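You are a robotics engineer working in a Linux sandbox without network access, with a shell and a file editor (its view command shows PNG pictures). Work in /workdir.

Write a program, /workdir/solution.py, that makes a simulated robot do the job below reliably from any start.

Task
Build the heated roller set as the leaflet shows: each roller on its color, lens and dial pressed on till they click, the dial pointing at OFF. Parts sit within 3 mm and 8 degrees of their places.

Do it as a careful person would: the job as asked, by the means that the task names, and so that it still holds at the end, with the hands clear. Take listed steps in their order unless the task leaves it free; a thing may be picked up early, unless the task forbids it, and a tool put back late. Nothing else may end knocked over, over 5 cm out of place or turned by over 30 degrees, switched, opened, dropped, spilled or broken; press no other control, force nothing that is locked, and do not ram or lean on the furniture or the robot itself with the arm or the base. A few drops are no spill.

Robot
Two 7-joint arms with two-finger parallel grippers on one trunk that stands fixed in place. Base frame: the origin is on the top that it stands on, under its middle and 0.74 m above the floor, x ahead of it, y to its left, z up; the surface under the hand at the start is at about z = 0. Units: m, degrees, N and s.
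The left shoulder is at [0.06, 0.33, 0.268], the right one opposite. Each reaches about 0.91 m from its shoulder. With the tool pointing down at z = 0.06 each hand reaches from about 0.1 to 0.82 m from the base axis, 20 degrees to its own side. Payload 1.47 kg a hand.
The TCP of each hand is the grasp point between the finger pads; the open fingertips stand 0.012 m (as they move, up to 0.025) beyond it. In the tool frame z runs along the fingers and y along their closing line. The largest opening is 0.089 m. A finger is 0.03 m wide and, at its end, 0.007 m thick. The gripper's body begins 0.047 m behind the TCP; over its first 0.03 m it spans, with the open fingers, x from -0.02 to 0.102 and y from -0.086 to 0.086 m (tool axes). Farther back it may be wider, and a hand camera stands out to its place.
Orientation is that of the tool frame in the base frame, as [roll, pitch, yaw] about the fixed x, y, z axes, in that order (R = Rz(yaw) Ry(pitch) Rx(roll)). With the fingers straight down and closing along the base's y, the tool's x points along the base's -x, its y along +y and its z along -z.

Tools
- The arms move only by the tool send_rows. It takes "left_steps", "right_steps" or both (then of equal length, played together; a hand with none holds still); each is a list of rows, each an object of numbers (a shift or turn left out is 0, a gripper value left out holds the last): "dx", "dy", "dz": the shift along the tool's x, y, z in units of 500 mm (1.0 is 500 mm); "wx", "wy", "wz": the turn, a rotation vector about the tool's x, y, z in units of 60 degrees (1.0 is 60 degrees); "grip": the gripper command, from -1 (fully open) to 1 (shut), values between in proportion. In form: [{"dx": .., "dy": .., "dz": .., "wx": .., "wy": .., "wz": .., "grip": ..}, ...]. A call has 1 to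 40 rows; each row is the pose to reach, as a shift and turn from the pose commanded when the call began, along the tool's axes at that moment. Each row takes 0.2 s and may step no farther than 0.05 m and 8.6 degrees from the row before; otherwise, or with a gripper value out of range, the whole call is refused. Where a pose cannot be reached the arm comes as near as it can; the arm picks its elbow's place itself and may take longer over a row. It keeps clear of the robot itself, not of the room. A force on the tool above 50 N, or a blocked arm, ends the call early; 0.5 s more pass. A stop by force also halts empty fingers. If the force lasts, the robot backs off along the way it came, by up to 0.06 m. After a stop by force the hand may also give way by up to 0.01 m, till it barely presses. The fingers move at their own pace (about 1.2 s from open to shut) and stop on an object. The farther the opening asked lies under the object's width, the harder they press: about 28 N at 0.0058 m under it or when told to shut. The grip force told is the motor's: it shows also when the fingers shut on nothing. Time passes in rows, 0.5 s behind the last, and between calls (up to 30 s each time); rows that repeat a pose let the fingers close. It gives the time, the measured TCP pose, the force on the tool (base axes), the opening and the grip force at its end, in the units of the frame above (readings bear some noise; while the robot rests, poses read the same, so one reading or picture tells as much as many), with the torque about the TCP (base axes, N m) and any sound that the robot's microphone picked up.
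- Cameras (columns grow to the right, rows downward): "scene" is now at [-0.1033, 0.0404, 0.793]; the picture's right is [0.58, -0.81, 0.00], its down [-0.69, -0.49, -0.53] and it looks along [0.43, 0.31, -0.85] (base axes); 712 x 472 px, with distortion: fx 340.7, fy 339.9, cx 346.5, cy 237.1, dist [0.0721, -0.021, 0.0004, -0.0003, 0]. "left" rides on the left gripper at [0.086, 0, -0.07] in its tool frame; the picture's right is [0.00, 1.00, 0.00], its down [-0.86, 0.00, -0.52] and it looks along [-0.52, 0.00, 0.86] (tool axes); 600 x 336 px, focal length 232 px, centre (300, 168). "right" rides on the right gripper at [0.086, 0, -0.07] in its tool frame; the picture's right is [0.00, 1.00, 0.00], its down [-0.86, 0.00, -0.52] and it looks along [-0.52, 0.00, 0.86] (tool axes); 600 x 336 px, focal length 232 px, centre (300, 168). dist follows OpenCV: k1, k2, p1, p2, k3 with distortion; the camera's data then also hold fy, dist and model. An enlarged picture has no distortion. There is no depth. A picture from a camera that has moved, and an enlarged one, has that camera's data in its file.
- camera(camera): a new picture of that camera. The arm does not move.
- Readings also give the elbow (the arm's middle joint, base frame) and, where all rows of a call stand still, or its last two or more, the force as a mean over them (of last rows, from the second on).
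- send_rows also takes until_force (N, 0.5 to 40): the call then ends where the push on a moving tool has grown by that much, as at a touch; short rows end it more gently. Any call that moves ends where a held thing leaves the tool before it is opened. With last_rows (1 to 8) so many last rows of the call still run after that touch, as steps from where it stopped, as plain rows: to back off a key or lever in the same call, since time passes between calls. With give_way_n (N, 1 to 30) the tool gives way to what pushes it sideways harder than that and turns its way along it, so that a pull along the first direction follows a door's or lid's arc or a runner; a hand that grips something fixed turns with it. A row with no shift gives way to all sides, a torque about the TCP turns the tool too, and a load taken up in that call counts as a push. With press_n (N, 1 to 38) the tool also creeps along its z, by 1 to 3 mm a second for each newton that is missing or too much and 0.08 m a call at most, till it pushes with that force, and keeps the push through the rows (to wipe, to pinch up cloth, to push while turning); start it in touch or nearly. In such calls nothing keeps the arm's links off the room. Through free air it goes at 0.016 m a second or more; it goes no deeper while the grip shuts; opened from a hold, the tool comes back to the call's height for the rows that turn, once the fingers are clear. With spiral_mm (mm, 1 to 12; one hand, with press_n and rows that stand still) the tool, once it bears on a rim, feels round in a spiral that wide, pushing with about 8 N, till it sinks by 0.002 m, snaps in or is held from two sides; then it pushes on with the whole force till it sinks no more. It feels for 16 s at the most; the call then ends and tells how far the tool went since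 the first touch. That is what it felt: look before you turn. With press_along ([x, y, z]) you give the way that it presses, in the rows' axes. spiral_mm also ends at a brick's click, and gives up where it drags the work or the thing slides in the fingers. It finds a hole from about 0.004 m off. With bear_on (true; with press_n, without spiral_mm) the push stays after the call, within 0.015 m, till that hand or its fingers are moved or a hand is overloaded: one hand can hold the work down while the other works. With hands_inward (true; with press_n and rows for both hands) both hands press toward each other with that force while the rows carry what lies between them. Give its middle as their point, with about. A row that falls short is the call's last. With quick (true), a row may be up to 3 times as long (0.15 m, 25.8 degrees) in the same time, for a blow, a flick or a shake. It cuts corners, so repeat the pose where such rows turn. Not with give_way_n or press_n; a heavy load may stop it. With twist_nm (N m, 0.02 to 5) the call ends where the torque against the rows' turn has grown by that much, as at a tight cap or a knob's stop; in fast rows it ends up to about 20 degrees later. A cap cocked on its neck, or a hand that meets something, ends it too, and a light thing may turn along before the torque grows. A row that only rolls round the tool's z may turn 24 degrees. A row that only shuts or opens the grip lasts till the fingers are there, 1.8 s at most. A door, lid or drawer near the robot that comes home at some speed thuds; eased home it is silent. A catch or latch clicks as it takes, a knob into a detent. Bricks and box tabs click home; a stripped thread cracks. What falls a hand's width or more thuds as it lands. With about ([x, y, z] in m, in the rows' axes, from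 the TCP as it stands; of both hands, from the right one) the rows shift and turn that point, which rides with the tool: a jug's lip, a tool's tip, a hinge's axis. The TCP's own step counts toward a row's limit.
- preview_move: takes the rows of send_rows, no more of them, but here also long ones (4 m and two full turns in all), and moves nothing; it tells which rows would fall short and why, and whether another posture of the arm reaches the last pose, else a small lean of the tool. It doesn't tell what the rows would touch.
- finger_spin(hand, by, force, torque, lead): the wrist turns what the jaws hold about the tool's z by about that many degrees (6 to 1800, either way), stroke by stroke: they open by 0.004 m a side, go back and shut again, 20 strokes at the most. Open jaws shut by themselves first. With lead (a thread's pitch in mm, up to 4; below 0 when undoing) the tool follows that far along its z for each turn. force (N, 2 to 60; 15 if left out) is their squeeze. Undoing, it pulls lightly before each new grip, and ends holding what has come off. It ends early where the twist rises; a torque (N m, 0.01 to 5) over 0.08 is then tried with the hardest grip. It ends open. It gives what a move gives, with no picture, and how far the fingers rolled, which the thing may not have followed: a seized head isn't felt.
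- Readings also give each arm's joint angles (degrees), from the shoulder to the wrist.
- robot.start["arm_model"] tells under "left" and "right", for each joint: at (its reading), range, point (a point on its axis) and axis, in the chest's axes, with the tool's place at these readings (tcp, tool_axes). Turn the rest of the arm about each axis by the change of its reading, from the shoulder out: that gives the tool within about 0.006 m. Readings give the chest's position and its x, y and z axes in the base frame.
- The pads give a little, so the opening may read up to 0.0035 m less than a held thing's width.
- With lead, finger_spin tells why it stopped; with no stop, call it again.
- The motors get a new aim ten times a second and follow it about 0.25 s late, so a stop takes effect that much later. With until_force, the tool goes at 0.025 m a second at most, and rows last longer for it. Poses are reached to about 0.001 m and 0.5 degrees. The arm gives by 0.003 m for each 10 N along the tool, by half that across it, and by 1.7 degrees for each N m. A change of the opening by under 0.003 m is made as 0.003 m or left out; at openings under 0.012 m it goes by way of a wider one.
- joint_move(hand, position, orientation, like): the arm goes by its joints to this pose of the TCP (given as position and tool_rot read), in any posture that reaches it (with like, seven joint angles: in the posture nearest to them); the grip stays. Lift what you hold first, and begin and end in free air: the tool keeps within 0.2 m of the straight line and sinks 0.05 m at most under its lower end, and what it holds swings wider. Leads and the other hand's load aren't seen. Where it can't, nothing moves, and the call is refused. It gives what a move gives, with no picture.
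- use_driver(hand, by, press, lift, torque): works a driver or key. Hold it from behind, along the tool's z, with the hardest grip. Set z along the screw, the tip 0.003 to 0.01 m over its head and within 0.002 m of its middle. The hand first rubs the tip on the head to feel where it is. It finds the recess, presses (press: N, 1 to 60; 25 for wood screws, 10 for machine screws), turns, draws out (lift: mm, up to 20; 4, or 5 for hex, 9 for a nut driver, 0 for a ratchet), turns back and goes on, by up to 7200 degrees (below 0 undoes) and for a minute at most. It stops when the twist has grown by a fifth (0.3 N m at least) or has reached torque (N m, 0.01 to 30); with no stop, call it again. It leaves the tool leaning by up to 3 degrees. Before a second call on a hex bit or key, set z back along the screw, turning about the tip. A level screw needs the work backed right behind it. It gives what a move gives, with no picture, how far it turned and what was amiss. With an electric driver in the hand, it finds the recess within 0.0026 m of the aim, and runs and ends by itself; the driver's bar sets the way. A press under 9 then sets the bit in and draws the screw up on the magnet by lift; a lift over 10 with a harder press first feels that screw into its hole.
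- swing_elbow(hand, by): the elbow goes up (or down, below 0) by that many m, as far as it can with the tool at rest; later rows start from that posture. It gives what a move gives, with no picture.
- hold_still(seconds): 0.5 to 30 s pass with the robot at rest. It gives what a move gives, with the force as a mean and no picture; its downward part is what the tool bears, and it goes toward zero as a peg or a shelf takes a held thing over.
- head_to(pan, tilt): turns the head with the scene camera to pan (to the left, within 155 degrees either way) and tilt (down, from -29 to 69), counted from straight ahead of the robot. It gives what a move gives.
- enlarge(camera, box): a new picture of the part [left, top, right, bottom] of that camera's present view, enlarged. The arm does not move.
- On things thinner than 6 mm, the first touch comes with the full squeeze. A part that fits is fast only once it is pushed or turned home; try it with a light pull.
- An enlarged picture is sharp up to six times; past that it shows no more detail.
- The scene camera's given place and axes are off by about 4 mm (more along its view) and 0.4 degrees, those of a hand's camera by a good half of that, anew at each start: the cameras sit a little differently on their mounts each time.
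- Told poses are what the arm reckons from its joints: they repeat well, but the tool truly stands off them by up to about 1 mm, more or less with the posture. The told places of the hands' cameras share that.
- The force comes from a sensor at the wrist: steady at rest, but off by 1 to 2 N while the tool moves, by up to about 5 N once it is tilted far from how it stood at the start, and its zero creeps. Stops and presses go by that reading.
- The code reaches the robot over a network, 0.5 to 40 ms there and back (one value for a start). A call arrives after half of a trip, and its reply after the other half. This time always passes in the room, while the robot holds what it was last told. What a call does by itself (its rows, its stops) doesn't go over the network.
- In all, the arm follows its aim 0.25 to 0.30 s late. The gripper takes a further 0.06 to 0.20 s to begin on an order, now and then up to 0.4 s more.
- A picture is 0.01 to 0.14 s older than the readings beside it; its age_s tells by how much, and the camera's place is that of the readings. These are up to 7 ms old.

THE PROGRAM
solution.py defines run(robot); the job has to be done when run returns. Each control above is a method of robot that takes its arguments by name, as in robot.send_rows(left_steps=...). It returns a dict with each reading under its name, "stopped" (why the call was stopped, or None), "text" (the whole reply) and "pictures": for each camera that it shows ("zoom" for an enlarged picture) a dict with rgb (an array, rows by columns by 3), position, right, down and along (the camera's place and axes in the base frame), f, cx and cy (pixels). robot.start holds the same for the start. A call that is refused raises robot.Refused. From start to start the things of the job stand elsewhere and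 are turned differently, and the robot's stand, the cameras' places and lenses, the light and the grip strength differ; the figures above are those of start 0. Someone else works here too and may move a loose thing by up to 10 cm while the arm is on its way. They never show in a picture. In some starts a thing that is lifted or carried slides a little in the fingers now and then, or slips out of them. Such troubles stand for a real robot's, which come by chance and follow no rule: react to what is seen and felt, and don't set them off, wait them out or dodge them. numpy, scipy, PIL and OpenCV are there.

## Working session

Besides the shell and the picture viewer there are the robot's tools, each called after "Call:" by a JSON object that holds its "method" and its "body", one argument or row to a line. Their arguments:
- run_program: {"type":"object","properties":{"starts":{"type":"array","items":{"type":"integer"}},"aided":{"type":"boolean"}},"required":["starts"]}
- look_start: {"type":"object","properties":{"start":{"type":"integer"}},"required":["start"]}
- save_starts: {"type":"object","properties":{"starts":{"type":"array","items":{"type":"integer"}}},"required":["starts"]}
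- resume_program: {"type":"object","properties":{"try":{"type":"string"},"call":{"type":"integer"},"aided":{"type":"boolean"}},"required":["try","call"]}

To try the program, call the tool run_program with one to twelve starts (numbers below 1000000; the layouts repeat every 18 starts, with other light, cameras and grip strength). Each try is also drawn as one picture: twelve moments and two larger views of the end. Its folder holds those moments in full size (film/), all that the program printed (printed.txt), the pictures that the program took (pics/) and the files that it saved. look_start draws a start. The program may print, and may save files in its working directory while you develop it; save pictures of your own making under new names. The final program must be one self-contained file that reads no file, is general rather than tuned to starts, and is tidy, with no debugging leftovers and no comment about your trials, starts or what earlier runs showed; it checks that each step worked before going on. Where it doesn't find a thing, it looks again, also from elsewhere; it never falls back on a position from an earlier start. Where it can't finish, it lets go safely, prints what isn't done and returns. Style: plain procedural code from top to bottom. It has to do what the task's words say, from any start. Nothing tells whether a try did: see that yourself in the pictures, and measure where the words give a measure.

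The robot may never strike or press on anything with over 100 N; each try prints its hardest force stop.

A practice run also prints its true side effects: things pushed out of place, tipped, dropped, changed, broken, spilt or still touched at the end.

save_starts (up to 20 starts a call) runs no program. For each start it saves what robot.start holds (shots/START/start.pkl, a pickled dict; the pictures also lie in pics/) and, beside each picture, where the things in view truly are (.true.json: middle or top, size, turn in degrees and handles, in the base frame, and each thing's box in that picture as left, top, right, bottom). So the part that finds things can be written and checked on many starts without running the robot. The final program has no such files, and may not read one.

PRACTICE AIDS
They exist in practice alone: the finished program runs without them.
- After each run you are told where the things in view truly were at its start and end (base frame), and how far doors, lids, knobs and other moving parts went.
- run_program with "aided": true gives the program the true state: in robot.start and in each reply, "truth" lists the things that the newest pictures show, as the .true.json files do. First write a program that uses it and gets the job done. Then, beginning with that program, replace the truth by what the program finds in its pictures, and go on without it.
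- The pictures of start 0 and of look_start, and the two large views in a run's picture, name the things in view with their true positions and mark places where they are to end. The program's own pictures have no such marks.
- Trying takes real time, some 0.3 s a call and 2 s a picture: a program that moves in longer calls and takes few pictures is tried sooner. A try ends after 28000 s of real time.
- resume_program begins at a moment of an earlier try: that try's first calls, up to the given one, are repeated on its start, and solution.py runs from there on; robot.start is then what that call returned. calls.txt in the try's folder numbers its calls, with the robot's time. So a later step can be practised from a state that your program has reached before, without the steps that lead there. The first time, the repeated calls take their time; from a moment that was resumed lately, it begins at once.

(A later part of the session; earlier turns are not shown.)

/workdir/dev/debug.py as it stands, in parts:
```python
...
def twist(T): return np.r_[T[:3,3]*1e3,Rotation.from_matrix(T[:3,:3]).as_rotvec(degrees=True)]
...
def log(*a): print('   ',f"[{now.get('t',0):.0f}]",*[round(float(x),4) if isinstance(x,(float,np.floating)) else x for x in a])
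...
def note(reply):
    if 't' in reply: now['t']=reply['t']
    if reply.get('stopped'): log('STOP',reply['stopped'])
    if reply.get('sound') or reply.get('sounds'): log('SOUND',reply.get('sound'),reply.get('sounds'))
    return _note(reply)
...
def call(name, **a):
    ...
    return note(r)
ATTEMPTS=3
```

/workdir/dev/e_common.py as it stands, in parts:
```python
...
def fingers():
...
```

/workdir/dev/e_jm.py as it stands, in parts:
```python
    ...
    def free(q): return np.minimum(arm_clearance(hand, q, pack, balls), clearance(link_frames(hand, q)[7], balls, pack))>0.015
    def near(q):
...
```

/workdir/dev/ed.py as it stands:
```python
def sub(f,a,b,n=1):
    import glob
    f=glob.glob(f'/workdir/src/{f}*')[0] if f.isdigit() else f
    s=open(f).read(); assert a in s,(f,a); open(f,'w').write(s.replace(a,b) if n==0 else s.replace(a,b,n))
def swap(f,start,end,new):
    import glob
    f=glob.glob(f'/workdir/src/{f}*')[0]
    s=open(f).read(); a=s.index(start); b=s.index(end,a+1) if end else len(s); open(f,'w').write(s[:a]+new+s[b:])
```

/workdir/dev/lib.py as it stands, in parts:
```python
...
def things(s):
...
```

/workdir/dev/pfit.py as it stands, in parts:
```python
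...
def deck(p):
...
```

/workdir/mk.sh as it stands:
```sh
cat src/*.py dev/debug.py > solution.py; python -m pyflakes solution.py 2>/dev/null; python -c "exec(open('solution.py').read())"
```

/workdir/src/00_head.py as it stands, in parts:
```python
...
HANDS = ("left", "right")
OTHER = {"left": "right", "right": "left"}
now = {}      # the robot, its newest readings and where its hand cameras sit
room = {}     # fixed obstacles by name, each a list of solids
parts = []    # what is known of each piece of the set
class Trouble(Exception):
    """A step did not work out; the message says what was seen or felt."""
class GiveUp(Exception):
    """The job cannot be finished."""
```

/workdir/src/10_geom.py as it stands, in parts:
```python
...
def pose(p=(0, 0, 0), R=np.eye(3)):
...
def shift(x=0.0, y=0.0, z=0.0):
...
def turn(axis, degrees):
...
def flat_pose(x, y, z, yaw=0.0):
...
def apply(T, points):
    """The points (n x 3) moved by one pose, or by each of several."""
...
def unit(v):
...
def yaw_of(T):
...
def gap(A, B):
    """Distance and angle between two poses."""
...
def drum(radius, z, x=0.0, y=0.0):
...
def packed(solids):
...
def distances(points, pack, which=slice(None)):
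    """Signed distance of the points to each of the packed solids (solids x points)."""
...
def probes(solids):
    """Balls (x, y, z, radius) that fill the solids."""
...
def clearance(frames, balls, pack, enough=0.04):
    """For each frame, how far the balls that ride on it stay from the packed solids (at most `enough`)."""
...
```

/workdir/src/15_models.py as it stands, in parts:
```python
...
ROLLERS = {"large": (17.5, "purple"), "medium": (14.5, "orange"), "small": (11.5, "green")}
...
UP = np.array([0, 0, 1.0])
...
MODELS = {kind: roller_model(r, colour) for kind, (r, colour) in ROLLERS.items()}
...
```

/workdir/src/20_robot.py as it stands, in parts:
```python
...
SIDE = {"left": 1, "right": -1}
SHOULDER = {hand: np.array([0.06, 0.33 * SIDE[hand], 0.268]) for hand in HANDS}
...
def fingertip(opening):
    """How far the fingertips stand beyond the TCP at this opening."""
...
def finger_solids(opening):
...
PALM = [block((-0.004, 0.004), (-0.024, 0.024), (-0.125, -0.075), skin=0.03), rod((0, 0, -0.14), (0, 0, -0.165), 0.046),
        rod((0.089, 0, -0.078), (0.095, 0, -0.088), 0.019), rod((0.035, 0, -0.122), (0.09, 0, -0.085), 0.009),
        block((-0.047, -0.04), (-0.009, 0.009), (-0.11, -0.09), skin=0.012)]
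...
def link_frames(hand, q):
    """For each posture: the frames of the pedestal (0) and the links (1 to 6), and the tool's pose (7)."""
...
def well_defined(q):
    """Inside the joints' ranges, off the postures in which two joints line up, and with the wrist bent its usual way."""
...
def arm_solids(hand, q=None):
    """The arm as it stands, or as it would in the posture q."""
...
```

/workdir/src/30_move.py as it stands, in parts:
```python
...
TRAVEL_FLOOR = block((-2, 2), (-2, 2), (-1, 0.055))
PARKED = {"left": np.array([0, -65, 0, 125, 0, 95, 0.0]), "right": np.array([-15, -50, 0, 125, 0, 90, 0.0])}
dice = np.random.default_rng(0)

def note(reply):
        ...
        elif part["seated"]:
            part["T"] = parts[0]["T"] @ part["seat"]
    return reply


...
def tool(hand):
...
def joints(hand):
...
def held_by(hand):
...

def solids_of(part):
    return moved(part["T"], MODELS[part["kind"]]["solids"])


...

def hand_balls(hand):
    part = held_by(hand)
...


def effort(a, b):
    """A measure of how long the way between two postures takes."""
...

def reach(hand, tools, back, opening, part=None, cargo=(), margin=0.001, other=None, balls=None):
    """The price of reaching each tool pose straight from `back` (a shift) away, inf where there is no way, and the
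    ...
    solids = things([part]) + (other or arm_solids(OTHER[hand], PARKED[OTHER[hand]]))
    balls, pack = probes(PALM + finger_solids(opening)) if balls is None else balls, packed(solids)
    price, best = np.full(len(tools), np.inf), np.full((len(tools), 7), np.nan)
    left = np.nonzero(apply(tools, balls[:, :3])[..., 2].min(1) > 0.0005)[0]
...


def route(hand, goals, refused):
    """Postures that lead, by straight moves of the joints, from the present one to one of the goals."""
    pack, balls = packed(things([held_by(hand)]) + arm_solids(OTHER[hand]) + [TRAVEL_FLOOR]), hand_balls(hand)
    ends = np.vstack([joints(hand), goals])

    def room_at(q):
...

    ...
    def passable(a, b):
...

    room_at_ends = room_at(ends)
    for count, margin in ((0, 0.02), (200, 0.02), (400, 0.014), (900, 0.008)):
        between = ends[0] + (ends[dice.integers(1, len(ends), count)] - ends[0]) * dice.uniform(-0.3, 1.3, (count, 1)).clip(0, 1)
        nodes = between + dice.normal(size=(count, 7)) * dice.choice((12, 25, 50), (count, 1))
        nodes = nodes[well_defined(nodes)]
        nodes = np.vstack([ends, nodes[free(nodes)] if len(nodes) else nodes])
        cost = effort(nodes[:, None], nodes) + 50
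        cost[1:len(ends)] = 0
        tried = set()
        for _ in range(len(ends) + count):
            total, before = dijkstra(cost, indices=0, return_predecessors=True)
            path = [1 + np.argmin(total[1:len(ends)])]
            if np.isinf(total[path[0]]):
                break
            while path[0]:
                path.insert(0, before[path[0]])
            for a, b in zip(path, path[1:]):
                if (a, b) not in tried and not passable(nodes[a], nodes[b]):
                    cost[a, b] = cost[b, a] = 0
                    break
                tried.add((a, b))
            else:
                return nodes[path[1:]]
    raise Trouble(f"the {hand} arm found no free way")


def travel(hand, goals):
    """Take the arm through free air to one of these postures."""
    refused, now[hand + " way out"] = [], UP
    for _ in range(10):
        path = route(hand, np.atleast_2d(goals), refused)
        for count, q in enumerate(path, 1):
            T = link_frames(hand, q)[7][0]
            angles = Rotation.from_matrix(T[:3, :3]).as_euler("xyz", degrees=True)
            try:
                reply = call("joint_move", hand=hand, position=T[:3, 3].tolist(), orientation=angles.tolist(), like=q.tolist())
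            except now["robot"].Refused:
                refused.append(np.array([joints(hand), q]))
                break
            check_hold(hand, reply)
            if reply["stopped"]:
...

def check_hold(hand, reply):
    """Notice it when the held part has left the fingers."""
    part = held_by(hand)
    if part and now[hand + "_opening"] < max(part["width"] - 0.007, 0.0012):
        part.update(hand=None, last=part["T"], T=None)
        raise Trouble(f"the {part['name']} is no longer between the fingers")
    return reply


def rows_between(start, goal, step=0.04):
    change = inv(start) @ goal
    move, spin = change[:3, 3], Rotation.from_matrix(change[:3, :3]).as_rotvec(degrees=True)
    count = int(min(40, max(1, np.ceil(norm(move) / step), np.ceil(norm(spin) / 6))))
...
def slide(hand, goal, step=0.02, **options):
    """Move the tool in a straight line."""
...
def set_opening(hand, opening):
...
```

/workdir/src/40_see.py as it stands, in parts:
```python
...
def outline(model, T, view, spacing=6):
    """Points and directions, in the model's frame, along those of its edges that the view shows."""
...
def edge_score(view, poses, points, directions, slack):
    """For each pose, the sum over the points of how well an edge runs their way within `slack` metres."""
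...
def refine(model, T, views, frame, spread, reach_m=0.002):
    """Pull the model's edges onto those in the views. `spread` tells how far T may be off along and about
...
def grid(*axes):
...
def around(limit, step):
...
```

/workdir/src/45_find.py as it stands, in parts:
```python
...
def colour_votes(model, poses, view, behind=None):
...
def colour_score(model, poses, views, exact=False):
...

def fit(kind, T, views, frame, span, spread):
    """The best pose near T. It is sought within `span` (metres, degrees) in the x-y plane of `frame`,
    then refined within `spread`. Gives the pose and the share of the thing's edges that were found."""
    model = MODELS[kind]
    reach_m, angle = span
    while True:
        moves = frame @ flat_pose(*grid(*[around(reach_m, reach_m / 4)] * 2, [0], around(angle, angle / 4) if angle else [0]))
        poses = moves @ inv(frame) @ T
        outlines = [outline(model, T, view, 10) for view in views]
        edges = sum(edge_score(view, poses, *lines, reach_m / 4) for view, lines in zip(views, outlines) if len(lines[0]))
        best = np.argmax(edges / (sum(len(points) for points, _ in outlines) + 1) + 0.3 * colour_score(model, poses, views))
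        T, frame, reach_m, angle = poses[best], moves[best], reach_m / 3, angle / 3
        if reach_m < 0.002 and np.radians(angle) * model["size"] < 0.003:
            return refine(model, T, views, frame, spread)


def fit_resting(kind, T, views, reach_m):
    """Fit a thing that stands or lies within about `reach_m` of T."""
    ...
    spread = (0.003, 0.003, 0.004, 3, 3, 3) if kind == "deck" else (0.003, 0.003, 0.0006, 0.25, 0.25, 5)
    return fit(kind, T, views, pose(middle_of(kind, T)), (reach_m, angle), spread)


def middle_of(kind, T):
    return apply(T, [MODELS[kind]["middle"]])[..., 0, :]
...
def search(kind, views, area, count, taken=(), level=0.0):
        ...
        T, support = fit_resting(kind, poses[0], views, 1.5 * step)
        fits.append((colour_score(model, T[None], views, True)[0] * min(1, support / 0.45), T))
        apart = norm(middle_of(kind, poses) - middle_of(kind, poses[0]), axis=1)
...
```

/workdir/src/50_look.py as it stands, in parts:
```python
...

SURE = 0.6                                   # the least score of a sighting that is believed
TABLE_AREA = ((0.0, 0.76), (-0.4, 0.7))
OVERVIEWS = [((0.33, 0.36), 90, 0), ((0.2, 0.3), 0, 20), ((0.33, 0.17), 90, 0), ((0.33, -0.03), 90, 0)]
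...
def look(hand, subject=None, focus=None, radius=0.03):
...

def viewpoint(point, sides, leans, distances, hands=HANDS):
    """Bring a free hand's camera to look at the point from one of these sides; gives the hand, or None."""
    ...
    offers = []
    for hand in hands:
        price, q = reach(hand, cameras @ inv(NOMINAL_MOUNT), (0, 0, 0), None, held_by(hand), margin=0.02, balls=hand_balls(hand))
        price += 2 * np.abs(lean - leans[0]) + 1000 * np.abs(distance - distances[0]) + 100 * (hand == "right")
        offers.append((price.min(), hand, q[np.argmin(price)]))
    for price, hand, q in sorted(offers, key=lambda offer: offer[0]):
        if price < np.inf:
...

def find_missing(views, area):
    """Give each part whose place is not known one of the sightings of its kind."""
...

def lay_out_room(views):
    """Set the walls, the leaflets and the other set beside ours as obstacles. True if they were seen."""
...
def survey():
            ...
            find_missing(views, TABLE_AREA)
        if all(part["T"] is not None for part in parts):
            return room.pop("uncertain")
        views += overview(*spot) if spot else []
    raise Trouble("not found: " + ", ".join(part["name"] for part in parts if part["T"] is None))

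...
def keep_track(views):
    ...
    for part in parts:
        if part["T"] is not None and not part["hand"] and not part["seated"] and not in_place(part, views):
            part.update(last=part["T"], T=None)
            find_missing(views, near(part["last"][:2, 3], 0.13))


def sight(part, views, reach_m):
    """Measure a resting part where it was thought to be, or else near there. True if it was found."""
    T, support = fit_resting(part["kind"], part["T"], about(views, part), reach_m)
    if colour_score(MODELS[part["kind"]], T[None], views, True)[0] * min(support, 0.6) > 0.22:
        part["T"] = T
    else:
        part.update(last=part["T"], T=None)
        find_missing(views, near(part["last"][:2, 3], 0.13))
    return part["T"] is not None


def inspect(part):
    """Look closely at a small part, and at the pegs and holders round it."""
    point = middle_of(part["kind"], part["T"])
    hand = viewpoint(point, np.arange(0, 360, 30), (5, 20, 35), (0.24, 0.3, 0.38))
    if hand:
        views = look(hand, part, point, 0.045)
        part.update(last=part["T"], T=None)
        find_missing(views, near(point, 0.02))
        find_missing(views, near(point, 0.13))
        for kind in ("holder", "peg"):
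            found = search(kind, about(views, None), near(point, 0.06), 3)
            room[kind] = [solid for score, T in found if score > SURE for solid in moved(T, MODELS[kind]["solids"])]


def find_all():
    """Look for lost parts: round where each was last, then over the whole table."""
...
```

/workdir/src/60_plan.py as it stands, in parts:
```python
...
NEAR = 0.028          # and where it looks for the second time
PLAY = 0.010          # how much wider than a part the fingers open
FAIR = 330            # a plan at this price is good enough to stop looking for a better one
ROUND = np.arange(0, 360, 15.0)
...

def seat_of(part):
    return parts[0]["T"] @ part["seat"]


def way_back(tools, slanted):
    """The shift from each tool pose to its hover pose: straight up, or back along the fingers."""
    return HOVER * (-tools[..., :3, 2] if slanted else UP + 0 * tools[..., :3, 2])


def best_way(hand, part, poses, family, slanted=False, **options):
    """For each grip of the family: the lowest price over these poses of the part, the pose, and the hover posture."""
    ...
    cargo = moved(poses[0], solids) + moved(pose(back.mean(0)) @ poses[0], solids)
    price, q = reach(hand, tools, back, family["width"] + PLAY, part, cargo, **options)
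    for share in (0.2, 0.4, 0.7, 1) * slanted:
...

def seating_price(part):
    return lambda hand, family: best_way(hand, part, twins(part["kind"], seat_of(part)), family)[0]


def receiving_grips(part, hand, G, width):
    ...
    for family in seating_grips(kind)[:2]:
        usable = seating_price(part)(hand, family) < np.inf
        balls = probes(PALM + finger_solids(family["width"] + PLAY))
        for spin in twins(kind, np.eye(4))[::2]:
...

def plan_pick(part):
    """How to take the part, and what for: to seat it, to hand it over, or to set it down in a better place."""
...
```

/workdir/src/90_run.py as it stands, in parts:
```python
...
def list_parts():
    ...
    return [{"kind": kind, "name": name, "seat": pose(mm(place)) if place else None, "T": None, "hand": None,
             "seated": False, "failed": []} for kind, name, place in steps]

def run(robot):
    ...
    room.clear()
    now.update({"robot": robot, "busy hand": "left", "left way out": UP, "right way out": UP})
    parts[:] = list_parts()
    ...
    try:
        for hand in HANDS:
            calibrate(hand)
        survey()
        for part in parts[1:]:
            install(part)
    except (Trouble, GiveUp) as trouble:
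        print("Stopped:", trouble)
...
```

View /workdir/pics/a.png

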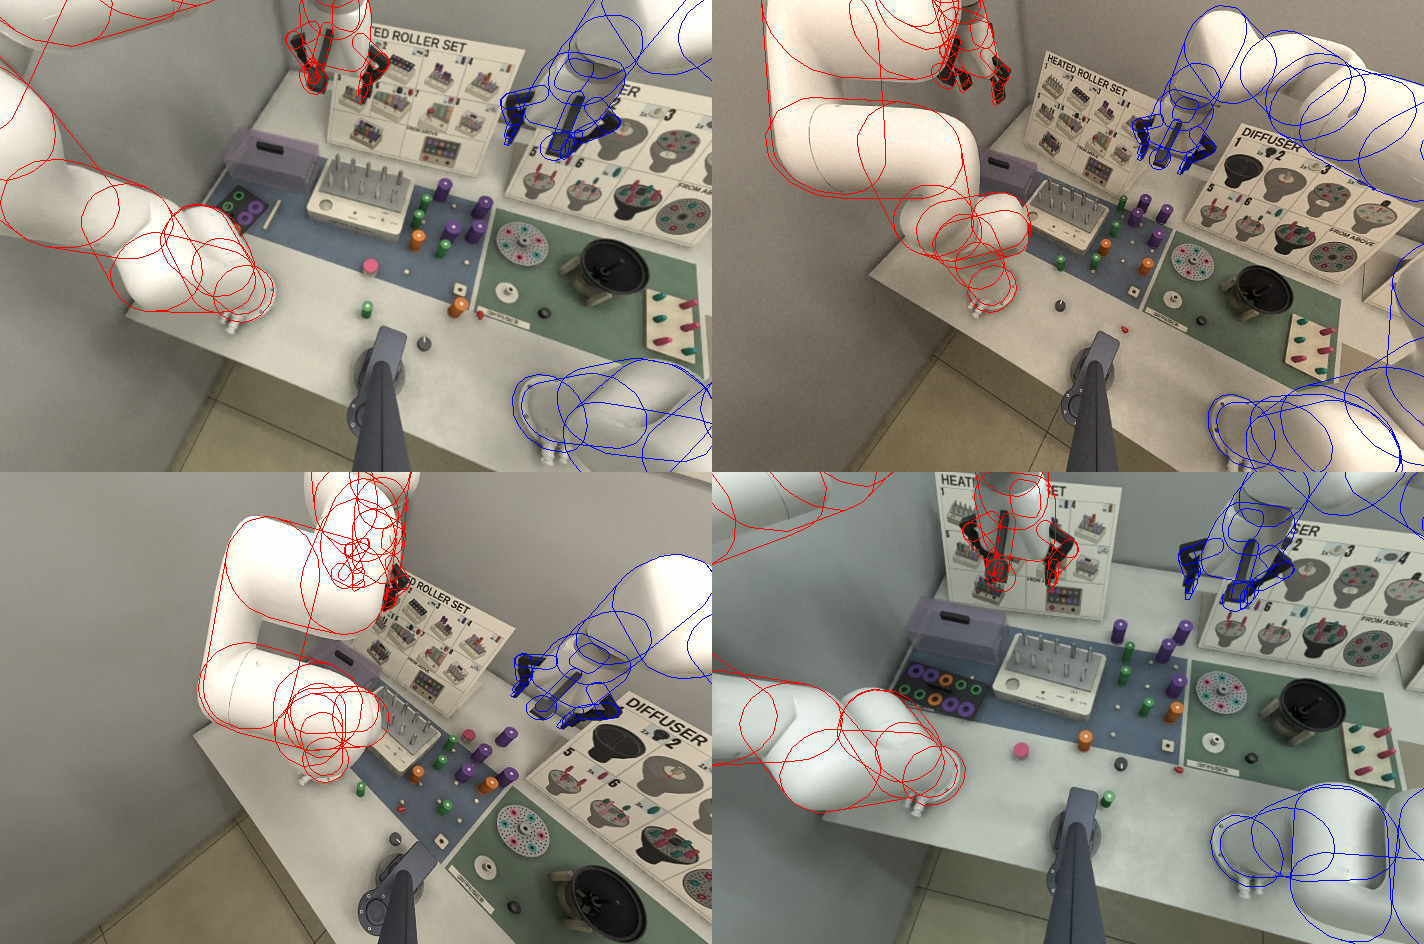

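```bash
cd /workdir && python - <<'EOF'
exec(open('dev/ed.py').read())
# ---- moving
sub('30','''            part["T"] = parts[0]["T"] @ part["seat"]
    return reply
''','''            part["T"] = None if parts[0]["T"] is None else seat_of(part)
    now["clicks"] += any(sound in str(reply.get("heard")) for sound in ("snap", "click"))
    return reply
''')
sub('30','''def solids_of(part):''','''def seat_of(part):
    return parts[0]["T"] @ part["seat"]


def lose(part):
    part.update(hand=None, last=part["T"], T=None)
    note({})


def solids_of(part):''')
sub('60','''def seat_of(part):
    return parts[0]["T"] @ part["seat"]


''','')
sub('30','''def route(hand, goals, refused):
    """Postures that lead, by straight moves of the joints, from the present one to one of the goals."""''','''def route(hand, goal, refused):
    """Postures that lead, by straight moves of the joints, from the present one to the goal."""''')
sub('30','''    pack, balls = packed(things([held_by(hand)]) + arm_solids(OTHER[hand]) + [TRAVEL_FLOOR]), hand_balls(hand)
    ends = np.vstack([joints(hand), goals])
''','''    pack, balls = packed(things([held_by(hand)]) + arm_solids(OTHER[hand]) + [TRAVEL_FLOOR]), hand_balls(hand)
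    ends = np.array([joints(hand), goal])
''')
swap('30','    room_at_ends = room_at(ends)','def check_hold','''    room_at_ends = room_at(ends)
    if room_at_ends[1] < -0.002:
        raise Trouble(f"there is no room where the {hand} arm was to go")
    for count, margin in ((0, 0.02), (200, 0.02), (400, 0.014), (900, 0.009)):
        nodes = ends[0] + (ends[1] - ends[0]) * dice.uniform(-0.3, 1.3, (count, 1)).clip(0, 1)
        nodes += dice.normal(size=(count, 7)) * dice.choice((12, 25, 50), (count, 1))
        nodes = nodes[well_defined(nodes)]
        nodes = np.vstack([ends, nodes[free(nodes)] if len(nodes) else nodes])
        cost, tried = effort(nodes[:, None], nodes) + 50, set()
        for _ in range(count + 1):
            total, before = dijkstra(cost, indices=0, return_predecessors=True)
            if np.isinf(total[1]):
                break
            path = [1]
            while path[0]:
                path.insert(0, before[path[0]])
            for a, b in pairwise(path):
                if (a, b) not in tried and not passable(nodes[a], nodes[b]):
                    cost[a, b] = cost[b, a] = 0
                    break
                tried.add((a, b))
            else:
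                return nodes[path[1:]]
    raise Trouble(f"the {hand} arm found no free way")


def travel(hand, goal):
    """Take the arm through free air to this posture."""
    refused, now[hand + " way out"] = [], UP
    for _ in range(10):
        for q in route(hand, goal, refused):
            T, move = link_frames(hand, q)[7][0], np.array([joints(hand), q])
            angles = Rotation.from_matrix(T[:3, :3]).as_euler("xyz", degrees=True)
            try:
                reply = call("joint_move", hand=hand, position=T[:3, 3].tolist(), orientation=angles.tolist(), like=q.tolist())
            except now["robot"].Refused:
                refused.append(move)
                break
            check_hold(hand, reply)
            if reply["stopped"]:
                raise Trouble(f"the {hand} arm was stopped on its way: {reply['stopped']}")
            if np.abs(joints(hand) - q).max() > 12:
                break
        else:
            return check_hold(hand, call("hold_still", seconds=0.5))
    raise Trouble(f"the {hand} arm did not follow its way")


def park(hand):
    if np.abs(joints(hand) - PARKED[hand])[:6].max() > 12:
        travel(hand, np.append(PARKED[hand][:6], 0 if held_by(hand) else np.clip(joints(hand)[6], -90, 90)))


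def go(hand, goal):
    """Travel to a posture, with the other arm out of the way."""
    park(OTHER[hand])
    travel(hand, goal)


''')
swap('30','def check_hold','def rows_between','''def check_hold(hand, reply):
    """Notice it when the held part has left the fingers."""
    part = held_by(hand)
    if part and reply["stopped"]:
        call("hold_still", seconds=1.0)
    if part and now[hand + "_opening"] < max(part["width"] - 0.007, 0.0012):
        lose(part)
        raise Trouble(f"the {part['name']} is no longer between the fingers")
    return reply


''')
# ---- finding
swap('45','def fit(kind','def fit_resting','''def fit(kind, T, views, frame, span, spread):
    """The best pose near T. It is sought within `span` (x and y in metres, degrees) in the x-y plane of `frame`,
    then refined within `spread`. Gives the pose and the share of the thing's edges that were found."""
    model, span = MODELS[kind], np.array(span)
    while True:
        x, y, angle = grid(*[around(limit, limit / 4) if limit else [0] for limit in span])
        moves = frame @ flat_pose(x, y, 0, angle)
        poses = moves @ inv(frame) @ T
        outlines = [outline(model, T, view, 10) for view in views]
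        edges = sum(edge_score(view, poses, *lines, span[0] / 4) for view, lines in zip(views, outlines) if len(lines[0]))
        best = np.argmax(edges / (sum(len(points) for points, _ in outlines) + 1) + 0.3 * colour_score(model, poses, views))
        T, frame, span = poses[best], moves[best], span / 3
        if span[0] < 0.002 and np.radians(span[2]) * model["size"] < 0.003:
            return refine(model, T, views, frame, spread)


''')
sub('45','(reach_m, angle), spread)','(reach_m, reach_m, angle), spread)')
sub('45','''def middle_of(kind, T):''','''def belief(kind, T, support, views):
    """How well colours and edges together bear out this pose, from 0 to 1."""
    return colour_score(MODELS[kind], T[None], views, True)[0] * min(1, support / 0.45)


def middle_of(kind, T):''')
sub('45','''fits.append((colour_score(model, T[None], views, True)[0] * min(1, support / 0.45), T))''','''fits.append((belief(kind, T, support, views), T))''')
# ---- looking
sub('50','''SURE = 0.6                                   # the least score of a sighting that is believed
''','''SURE = 0.6            # the least belief in a new sighting
LIKELY = 0.4          # and in one of a thing that is expected there
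''')
sub('50','''def viewpoint(point, sides, leans, distances, hands=HANDS):''','''def viewpoint(point, sides, leans, distances):''')
sub('50','''    for hand in hands:
        price, q = reach(hand, cameras @ inv(NOMINAL_MOUNT), (0, 0, 0), None, held_by(hand), margin=0.02, balls=hand_balls(hand))
        price += 2 * np.abs(lean - leans[0]) + 1000 * np.abs(distance - distances[0]) + 100 * (hand == "right")
        offers.append((price.min(), hand, q[np.argmin(price)]))
''','''    for hand in HANDS:
        if not held_by(hand):
            price, q = reach(hand, cameras @ inv(NOMINAL_MOUNT), (0, 0, 0), hand_balls(hand), margin=0.02)
            price += 2 * np.abs(lean - leans[0]) + 1000 * np.abs(distance - distances[0]) + 100 * (hand != now["busy hand"])
            offers.append((price.min(), hand, q[np.argmin(price)]))
''')
sub('30','def reach(hand, tools, back, opening, part=None, cargo=(), margin=0.001, other=None, balls=None):','def reach(hand, tools, back, balls, part=None, cargo=(), margin=0.001, other=None):')
sub('30','''    balls, pack = probes(PALM + finger_solids(opening)) if balls is None else balls, packed(solids)
''','''    pack = packed(solids)
''')
sub('30','''def hand_balls(hand):''','''def open_hand(width):
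    """Balls that fill a hand whose fingers stand ready for a part of this width."""
    return probes(PALM + finger_solids(width + PLAY))


def hand_balls(hand):''')
sub('30','dice = np','PLAY = 0.010          # how much wider than a part the fingers open\ndice = np')
sub('60','PLAY = 0.010          # how much wider than a part the fingers open\n','')
sub('60','back, family["width"] + PLAY, part','back, open_hand(family["width"]), part')
sub('60','balls = probes(PALM + finger_solids(family["width"] + PLAY))','balls = open_hand(family["width"])')
swap('50','def find_missing','def lay_out_room','''def lost_parts():
    return [part for part in parts if part["T"] is None and not part["seated"]]


def find_missing(views, area, level=0.0):
    """Give each part whose place is not known one of the sightings of its kind."""
    for kind in dict.fromkeys(part["kind"] for part in lost_parts()):
        missing = [part for part in lost_parts() if part["kind"] == kind]
        taken = [solid for part in parts if part["T"] is not None and not part["hand"] for solid in solids_of(part)]
        sightings = search(kind, about(views, None), area, len(missing), taken + room.get("leaflet", []), level)
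        for part, (score, T) in zip(missing, sightings):
            if score > SURE:
                part["T"] = T
        note({})


''')
sub('50','''        if all(part["T"] is not None for part in parts):
            return room.pop("uncertain")''','''        if not lost_parts():
            return room.pop("uncertain")''')
sub('50','''    raise Trouble("not found: " + ", ".join(part["name"] for part in parts if part["T"] is None))''','''    raise GiveUp("not found: " + ", ".join(part["name"] for part in lost_parts()))''')
sub('50','''not in_place(part, views):
            part.update(last=part["T"], T=None)
''','''not in_place(part, views):
            log("moved", part["name"], part["T"][:3, 3] * 1000)
            lose(part)
''')
swap('50','def sight(','def inspect','''def sight(part, views, reach_m):
    """Measure a resting part where it was thought to be, or else near there. True if it was found."""
    T, support = fit_resting(part["kind"], part["T"], about(views, part), reach_m)
    log("sight", part["name"], twist(inv(part["T"]) @ T), support, belief(part["kind"], T, support, views))
    if belief(part["kind"], T, support, views) > LIKELY:
        part["T"] = T
        note({})
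    else:
        lose(part)
        find_missing(views, near(part["last"][:2, 3], 0.13))
    return part["T"] is not None


def seen_on_seat(part, views):
    """The part's pose if the views show it on its seat, else None."""
    kind, seat = part["kind"], seat_of(part)
    T, support = fit_resting(kind, seat, about(views, part), 0.003)
    distance, angle = gap(T, nearest_twin(kind, seat, T))
    log("check", part["name"], twist(inv(seat) @ T), support, belief(kind, T, support, views))
    return T if belief(kind, T, support, views) > LIKELY and distance < 0.003 and angle < 6 else None


''')
sub('50','''        part.update(last=part["T"], T=None)
        find_missing(views, near(point, 0.02))
''','''        level = part["T"][2, 3] - resting_pose(part["kind"], part["T"])[2, 3]
        lose(part)
        find_missing(views, near(point, 0.02), level * (level > 0.02))
''')
swap('50','def find_all',None,'''def search_heater(views):
    """Look for lost parts on their seats, and lying on the heater or its deck."""
    for part in lost_parts():
        T = seen_on_seat(part, views) if part["due"] else None
        if T is not None:
            part.update(T=T, seated=part["kind"] not in SMALL)
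    for level in (0.042, 0.052 if parts[1]["seated"] else 0.048):
        find_missing(views, near(parts[0]["T"][:2, 3], 0.13), level)


def find_all():
    """Look for lost parts: round where each was last, then over the whole table."""
    spots = [(part["last"][:2, 3], side, 10) for part in lost_parts() for side in (90, 0)]
    views = []
    for spot in spots + OVERVIEWS + MORE_VIEWS:
        if not lost_parts():
            break
        room["uncertain"] = [drum(0.1 + MODELS[part["kind"]]["size"], (0, 0.1), *part["last"][:2, 3]) for part in lost_parts()]
        views = views[-3:] + overview(*spot)
        keep_track(views[-1:])
        find_missing(views, near(spot[0], 0.3))
        if lost_parts() and parts[0]["T"] is not None:
            search_heater(views)
    room.pop("uncertain", None)
    if lost_parts():
        raise GiveUp("not found again: " + ", ".join(part["name"] for part in lost_parts()))


''')
sub('15','UP = np','SMALL = ("dial", "lens")\nUP = np')
# ---- planning
swap('60','def plan_pick',None,'''def plan_pick(candidates):
    """Which of these like parts to take, and how: best with a grip that seats it, else with one from which it can be
    handed over, else with any that lifts it."""
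    for purpose in ("seat", "hand over", "set down"):
        plans = []
        for part in candidates:
            kind, poses = part["kind"], twins(part["kind"], part["T"])
            if purpose == "seat":
                way = twins(kind, part["T"], True), seating_grips(kind), seating_price(part, candidates[0])
            elif purpose == "hand over":
                way = poses, carrying_grips(part)[:(1 if kind == "lens" else 3) * (part["T"][2, 2] < 0.7)], receiving_price(part)
            else:
                way = poses, carrying_grips(part)
            plan = cheapest(part, *way) or cheapest(part, *way, slanted=True)
            plans += [dict(plan, part=part, purpose=purpose)] if plan else []
            if plan and plan["price"] < FAIR:
                break
        if plans:
            return min(plans, key=lambda plan: plan["price"])
    raise Trouble(f"neither hand can get at the {candidates[0]['name']}")


''')
sub('60','''def seating_price(part):
    return lambda hand, family: best_way(hand, part, twins(part["kind"], seat_of(part)), family)[0]
''','''def seating_price(part, owner):
    """Prices the grips for putting the part on the owner's seat."""
    return lambda hand, family: best_way(hand, part, twins(part["kind"], seat_of(owner)), family)[0]
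''')
sub('60','seating_price(part)(hand, family)','seating_price(part, part)(hand, family)')
sub('60','''def plan_pick(''','''def receiving_price(part):
    return lambda hand, family: np.array([0 if receiving_grips(part, OTHER[hand], G, family["width"]) else np.inf
                                          for G in family["G"]])


def plan_pick(''')
sub('60','''def way_back(''','''def nearest_twin(kind, T, like):
    """The pose that looks the same as T and is turned most nearly as `like` is."""
    period = MODELS[kind]["period"]
    spin = yaw_of(inv(T) @ like)
    return T @ turn("z", np.round(spin / period) * period if period else spin)


def way_back(''')
EOF
cat > src/70_handle.py <<'EOF'
# ---------------------------------------------------------------------------
# Handling parts
# ---------------------------------------------------------------------------

# How high over its seat a part first meets the heater, and how far aside a wide part lets the camera see past it.
ENTRY = {"deck": 0.052, "cover": 0.010, "dial": 0.0104, "lens": 0.007, "tub": 0.010, **dict.fromkeys(ROLLERS, 0.048)}
WIDE = {"deck": 0.11, "cover": 0.17}
HOME = 0.0042         # a part that is felt lower than this has found its way in
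ATTEMPTS = 10


def feel_to(hand, goal, step=0.005, force=6.0):
    """Move toward the goal until something is touched; True if it was."""
    return bool(slide(hand, goal, step, until_force=force)["stopped"])


def look_at_held(part):
    return look(part["hand"], part, middle_of(part["kind"], part["T"]), MODELS[part["kind"]]["size"] + 0.012)


def measure_held(part, views):
    """Measure how the part sits in the fingers. True if it was seen there. The picture hardly tells how far off
    a small part is, so that is left as it was."""
    kind, T = part["kind"], tool(part["hand"])
    pads = T @ shift(z=fingertip(part["width"]) - 0.008) @ turn("x", 90)
    eye = (inv(pads) @ views[0]["T"])[:2, 3]
    pads = pads @ turn("z", np.degrees(np.arctan2(-eye[0], eye[1])))
    deep = kind not in SMALL
    spread = (0.003, 0.002 if deep else 0.0001, 0.0005, 4 if kind == "dial" else 0.5, 4 if kind == "dial" else 0.5, 4)
    fits = []
    for across, angle in ((0.003, 4), (0.012, 20), (0.02, 70)):
        fits.append(fit(kind, part["T"], about(views, part), pads, (across, across * deep, angle), spread))
        log("held", part["name"], twist(inv(part["T"]) @ fits[-1][0]), fits[-1][1])
        if fits[-1][1] > 0.55:
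            break
    found, support = max(zip(fits, (1, 0.8, 0.7)), key=lambda pair: pair[0][1] * pair[1])[0]
    if support > 0.25:
        part.update(T=found, in_hand=inv(T) @ found)
    return support > 0.25


def measure_heater(views):
    """Measure the heater anew; it must still be about where it was."""
    heater, before = parts[0], parts[0]["T"]
    T, support = fit_resting("heater", before, about(views, heater), 0.005)
    log("heater", twist(inv(before) @ T), support)
    if support < 0.3:
        lose(heater)
        raise Trouble("the heater is not where it was")
    heater["T"] = T
    note({})


def close_in(part, plan):
    """From the hover posture, look twice on the way to the part. Gives its pose, or None if the plan doesn't fit."""
    hand, kind, back, giver = plan["hand"], part["kind"], plan["back"], part["hand"]
    for stop, reach_m in ((NEAR / HOVER, 0.008), (0.9 * NEAR / HOVER, 0.003)):
        views = look(hand, part, middle_of(kind, part["T"]) if kind in SMALL else None, 0.025)
        if giver:
            pads = tool(giver) @ shift(z=0.016) @ turn("x", 90)
            T, support = fit(kind, part["T"], views, pads, (reach_m / 2, reach_m / 2, 6), (0.002, 0.002, 0.002, 1, 1, 4))
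            log("offered", twist(inv(part["T"]) @ T), support)
            if support < 0.3:
                return None
            part.update(T=T, in_hand=inv(tool(giver)) @ T)
        else:
            sight(part, views, reach_m)
            keep_track(views[:1])
            if lost_parts():
                return None
        T = nearest_twin(kind, part["T"], plan["T"])
        distance, angle = gap(T, plan["T"])
        way = pose(np.outer((0, 0.1, 0.3), back)) @ T @ plan["G"]
        if distance > 0.015 or angle > 15 or clearance(way, open_hand(plan["width"]), packed(things([part]))).min() < 0.0005:
            log("unfit", distance, angle)
            return None
        slide(hand, pose(stop * back) @ T @ plan["G"], 0.015)
    return T


def grasp(part, plan):
    """Take the part from the table or from the other hand. False if it is not where the plan had it."""
    hand, width, giver = plan["hand"], plan["width"], part["hand"]
    now[hand + " way out"] = unit(plan["back"])
    T = close_in(part, plan)
    if T is None:
        return False
    goal = T @ plan["G"]
    if feel_to(hand, goal, 0.004) and gap(tool(hand), goal)[0] > 0.002:
        part["failed"].append(goal)
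        raise Trouble(f"the fingers met something on their way to the {part['name']}")
    set_opening(hand, 0)
    log("closed", now[hand + "_opening"], width, now[hand + "_force"])
    if not width - 0.0055 < now[hand + "_opening"] < width + 0.003:
        part["failed"].append(goal)
        set_opening(hand, width + PLAY)
        raise Trouble(f"the fingers did not close on the {part['name']} as they should")
    if giver:
        set_opening(giver, part["width"] + PLAY)
    in_hand = inv(tool(hand)) @ T
    in_hand[1, 3] = inv(plan["G"])[1, 3]
    part.update(hand=hand, width=width, in_hand=in_hand, misses=0)
    now["busy hand"] = hand
    return True


def pick(part):
    """Lift the part, or one like it that is easier to get at."""
    plan = plan_pick([other for other in parts if other["kind"] == part["kind"] and not other["seated"]])
    hand, chosen = plan["hand"], plan["part"]
    part["T"], chosen["T"] = chosen["T"], part["T"]
    log("plan", part["name"], hand, plan["purpose"], round(plan["price"]), plan["q"].round(), twist(plan["G"]))
    set_opening(hand, plan["width"] + PLAY)
    go(hand, plan["q"])
    if not grasp(part, plan):
        raise Trouble(f"things round the {part['name']} are not as they were")
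    hover = pose(plan["back"]) @ tool(hand)
    if feel_to(hand, pose(0.25 * plan["back"]) @ tool(hand), 0.005, 12):
        release(part)
        raise Trouble(f"the {part['name']} does not come free")
    slide(hand, hover)


def present_grip(part):
    return {"G": inv(part["in_hand"])[None], "width": part["width"], "price": np.zeros(1)}


def plan_meeting(part):
    """The giver's posture and the taker's plan for passing the held part to the other hand, or None."""
    giver, taker = part["hand"], OTHER[part["hand"]]
    family = receiving_grips(part, taker, inv(part["in_hand"]), part["width"])
    if not family:
        return None
    x, y, heading, lean, spin = grid((0.3, 0.38), (0.0, 0.1), SIDE[taker] * np.array([65, 90, 115]), (45, 70), ROUND[::3])
    poses = flat_pose(x, y, 0.24, heading) @ turn("y", lean) @ turn("z", spin)
    price, q = reach(giver, poses @ inv(part["in_hand"]), (0, 0, 0), hand_balls(giver), part, margin=0.02)
    options = []
    for k in np.argsort(price)[:12]:
        if price[k] < np.inf:
            plan = cheapest(part, poses[k][None], [family], hands=[taker], slanted=True, other=arm_solids(giver, q[k]))
            options += [(price[k] + plan["price"], q[k], plan)] if plan else []
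    return min(options, key=lambda option: option[0])[1:] if options else None


def hand_over(part, posture, plan):
    """Pass the part to the other hand, which takes it from its top."""
    giver, taker = part["hand"], plan["hand"]
    log("meeting", plan["price"], posture.round(), plan["q"].round())
    go(giver, posture)
    measure_held(part, look_at_held(part))
    set_opening(taker, plan["width"] + PLAY)
    travel(taker, plan["q"])
    try:
        if not grasp(part, plan):
            raise Trouble(f"the {part['name']} was not offered as expected")
    except Trouble:
        slide(taker, link_frames(taker, plan["q"])[7][0])
        raise
    set_back = tool(giver) @ shift(z=-0.07)
    slide(giver, tool(giver) @ shift(z=-0.02), 0.007)
    slide(giver, set_back)
    slide(taker, pose(plan["back"] / 2) @ tool(taker))


def release(part):
    """Open the fingers and lift the hand clear."""
    hand = part["hand"]
    part["hand"] = None
    set_opening(hand, part["width"] + 0.8 * PLAY)
    slide(hand, shift(z=0.025) @ tool(hand), 0.008)
    slide(hand, shift(z=HOVER - 0.025) @ tool(hand))


def spare_places(part):
    """Free spots of the mat, best first. Only a wide part may lie on the mat's rails."""
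    size = MODELS[part["kind"]]["size"]
    if part["kind"] in WIDE:
        places = now["mat"] @ shift(*grid(np.arange(-0.28, 0, 0.02), around(0.1, 0.02), [0]))
        merit = np.minimum(norm(places[:, :2, 3] - SHOULDER["left"][:2], axis=1), 0.28)
    else:
        places = now["mat"] @ shift(*grid(around(0.32, 0.01), around(0.12, 0.01), [0]))
        disc = spots(*[around(1000 * size + 18, 6)] * 2, 0)
        bare = {"marks": [("blue", disc[norm(disc, axis=1) < size + 0.018], UP)]}
        views = overview(apply(now["mat"], [(0.22, 0, 0)])[0, :2], 90, 0)
        share = sum(colour_votes(bare, places, view)[1, 0] for view in views) / len(bare["marks"][0][1])
        merit = share - 0.2 * norm(places[:, :2, 3] - (0.36, 0.03), axis=1)
    merit += clearance(places, np.array([[0, 0, 0.01, 0]]), packed(things([part])), max(size, 0.07))
    return places[np.argsort(-merit)]


def set_down(part):
    """Put the held part on a spot of the mat where the hands get at it well."""
    hand, model = part["hand"], MODELS[part["kind"]]
    up = -inv(part["in_hand"])[:3, 2]
    rest = max(model["rests"][:2], key=lambda rest: rest[2, 2] * up[2] + np.hypot(*rest[2, :2]) * np.hypot(*up[:2]))
    if abs(rest[2, 2]) < 0.7:
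        rest = rest @ turn("z", 180 - np.degrees(np.arctan2(up[1], up[0])))
    places = spare_places(part)
    for some in (places[:6:2], places[6:60:6]):
        poses = (some[:, None] @ turn("z", ROUND) @ rest).reshape(-1, 4, 4)
        poses = poses[clearance(poses, probes(model["solids"]), packed(things([part]))) > 0.008]
        price, T, q = best_way(hand, part, poses, present_grip(part)) if len(poses) else ([np.inf], 0, 0)
        if price[0] < np.inf:
            break
    else:
        raise Trouble(f"no place was found to set the {part['name']} down")
    log("set down", part["name"], twist(T[0]))
    go(hand, q[0])
    seen = measure_held(part, look_at_held(part))
    goal = link_frames(hand, q[0])[7][0]
    goal[2, 3] += T[0][2, 3] - part["T"][2, 3] if seen else -HOVER
    slide(hand, shift(z=0.018 if seen else 0.05) @ goal, 0.015)
    feel_to(hand, shift(z=-0.003) @ goal, 0.0015, 4)
    placed = pose((middle_of(part["kind"], part["T"]) - middle_of(part["kind"], T[0])) * (1, 1, 0)) @ T[0]
    release(part)
    part["T"] = placed


def height_over_seat(part):
    return (inv(seat_of(part)) @ part["T"])[2, 3]


def over_seat(part, height):
    """The tool's pose that holds the part this high over its seat."""
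    return nearest_twin(part["kind"], seat_of(part), part["T"]) @ shift(z=height) @ inv(part["in_hand"])


def plan_seating(part):
    """The held part's pose on its seat and the posture in which to hover over it, or None."""
    price, T, q = best_way(part["hand"], part, twins(part["kind"], seat_of(part)), present_grip(part), margin=0.0002)
    return (T[0], q[0]) if price[0] < np.inf else None


def look_past(part, T):
    """A wide part hides the heater under it, so measure the heater from beside the part's place T."""
    hand = part["hand"]
    aside, rise = grid(WIDE[part["kind"]] * np.array([-1, -1.2, 1, 1.2]), (0, 0.04, 0.08))
    poses = pose(np.outer(aside, parts[0]["T"][:3, 1]) + np.outer(HOVER + rise, UP)) @ T
    price, q = reach(hand, poses @ inv(part["in_hand"]), (0, 0, 0), hand_balls(hand), part, margin=0.015)
    if price.min() < np.inf:
        go(hand, q[np.argmin(price + 3000 * rise)])
        views = look(hand, part)
        measure_held(part, views)
        measure_heater(views)


def line_up(part):
    """Bring the held part by sight to just over where it meets the heater."""
    hand, kind, entry = part["hand"], part["kind"], ENTRY[part["kind"]]
    for height, close in ((entry + 0.009, kind in SMALL), (entry + 0.005, kind not in WIDE)):
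        aim = apply(part["T"], [(0, 0, 0.01 if kind in SMALL else 0)])[0]
        views = look(hand, part, aim if close else None, 0.04)
        if not measure_held(part, views):
            raise Trouble(f"the {part['name']} cannot be made out in the fingers")
        if kind not in WIDE:
            measure_heater(views)
        goal = over_seat(part, height)
        if gap(goal, tool(hand))[1] > 6:
            raise Trouble(f"the {part['name']} has turned in the fingers")
        slide(hand, shift(z=max(0, tool(hand)[2, 3] - goal[2, 3])) @ goal)
        slide(hand, goal, 0.015)


def press(part, force, **options):
    hand = part["hand"]
    down = -tool(hand)[2, :3]
    reply = call("send_rows", **{hand + "_steps": [{"dz": 0.0}] * 8}, press_n=force, press_along=down.tolist(), **options)
    log("press", force, options, height_over_seat(part), now["clicks"], now[hand + "_force"], reply["text"].split("t: ")[0])
    check_hold(hand, reply)


def lower(part):
    """Lower the lined-up part by feel; press the dial or the lens until it clicks."""
    hand, kind = part["hand"], part["kind"]
    now["clicks"] = 0
    for height, step in ((ENTRY[kind] - 0.008, 0.0015), (0.004, 0.005), (-0.006, 0.001)):
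        if height < height_over_seat(part) - 0.002 and feel_to(hand, over_seat(part, height), step, 5):
            break
    log("lowered", height_over_seat(part), now[hand + "_force"], now[hand + "_torque"])
    if height_over_seat(part) > HOME and (kind in SMALL or part["misses"]):
        press(part, 10, spiral_mm=5)
    if height_over_seat(part) > HOME and not (kind in SMALL and now["clicks"]):
        raise Trouble(f"the {part['name']} stopped {height_over_seat(part) * 1000:.0f} mm over its seat")
    if kind in SMALL:
        for force in (14, 22, 32):
            if not now["clicks"]:
                press(part, force)
        if not now["clicks"] and not feel_to(hand, shift(z=0.005) @ tool(hand), 0.0005, 3):
            raise Trouble(f"the {part['name']} did not click home")


def seat(part, T, posture):
    """Put the held part on its seat, let go, and see that it sits there."""
    hand, kind = part["hand"], part["kind"]
    if kind in WIDE:
        look_past(part, T)
        T, posture = plan_seating(part) or (T, posture)
    go(hand, posture)
    part["due"] = True
    line_up(part)
    lower(part)
    release(part)
    views = look(hand, part, middle_of(kind, seat_of(part)) if kind in SMALL else None)
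    part["seated"] = True
    note({})
    measure_heater(views)
    if seen_on_seat(part, views) is None:
        part["seated"] = False
        lose(part)
        raise Trouble(f"the {part['name']} is not seen on its seat")


def deliver(part):
    """Seat the held part if its grip allows; else pass it to the other hand, or set it down to grip it anew."""
    seating = part["misses"] < 4 and plan_seating(part)
    if seating:
        return seat(part, *seating)
    meeting = part["misses"] < 4 and measure_held(part, look_at_held(part)) and plan_meeting(part)
    if meeting:
        return hand_over(part, *meeting)
    set_down(part)


def withdraw():
    """After trouble, lift any low hand back the way it came."""
    for hand in HANDS:
        lowest = apply(tool(hand), hand_balls(hand)[:, :3])[:, 2].min()
        if lowest < 0.125:
            try:
                slide(hand, pose(min(0.13 - lowest, HOVER) * now[hand + " way out"]) @ tool(hand), 0.01)
            except Trouble as trouble:
                print(trouble)


def install(part):
    """Do all that it takes to get one part onto its seat."""
    for _ in range(ATTEMPTS):
        try:
            find_all()
            if not (part["hand"] or part["seated"]) and part["kind"] in SMALL:
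                inspect(part)
                find_all()
            if not (part["hand"] or part["seated"]):
                pick(part)
            while part["hand"]:
                deliver(part)
            if part["seated"]:
                return
        except Trouble as trouble:
            print(trouble)
            part["misses"] += 1
            withdraw()
    raise GiveUp(f"the {part['name']} could not be seated")


EOF
python - <<'EOF'
exec(open('/workdir/dev/ed.py').read())
sub('90','''"seated": False, "failed": []}''','''"seated": False, "due": False, "misses": 0, "failed": []}''')
sub('90','''"busy hand": "left",''','''"clicks": 0, "busy hand": "left",''')
s=open('/workdir/dev/debug.py').read().replace("if reply.get('sound') or reply.get('sounds'): log('SOUND',reply.get('sound'),reply.get('sounds'))","if 'heard' in reply.get('text','') or reply.get('heard'): log('SOUND',repr(reply.get('heard')),[l for l in reply['text'].split('\\n') if 'heard' in l])").replace("ATTEMPTS=3\n","ATTEMPTS=6\n").replace("log('STOP',reply['stopped'])","log('STOP',reply['stopped'].split('; the commanded')[0].replace('the force on the tool changed by as much as was asked','touch'))")
s+='''_print=print
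def print(*a): _print(*a,file=LOGF,flush=True)
class _L:
    lines=[]
    def write(self,s): self.lines.append(s)
    def flush(self): pass
LOGF=_L()
_run=run
def run(robot):
    t0=time.time()
    try: _run(robot)
    finally:
        text=''.join(LOGF.lines); open('log.txt','w').write(text)
        for l in text.split('\\n'):
            if l and (not l.startswith('    ') or any(w in l for w in ('REFUSED','moved','cpu'))): _print(l[:170])
        _print('real',round(time.time()-t0))
'''
open('/workdir/dev/debug.py','w').write(s)
EOF
sh mk.sh
```

```text
(no output)
```

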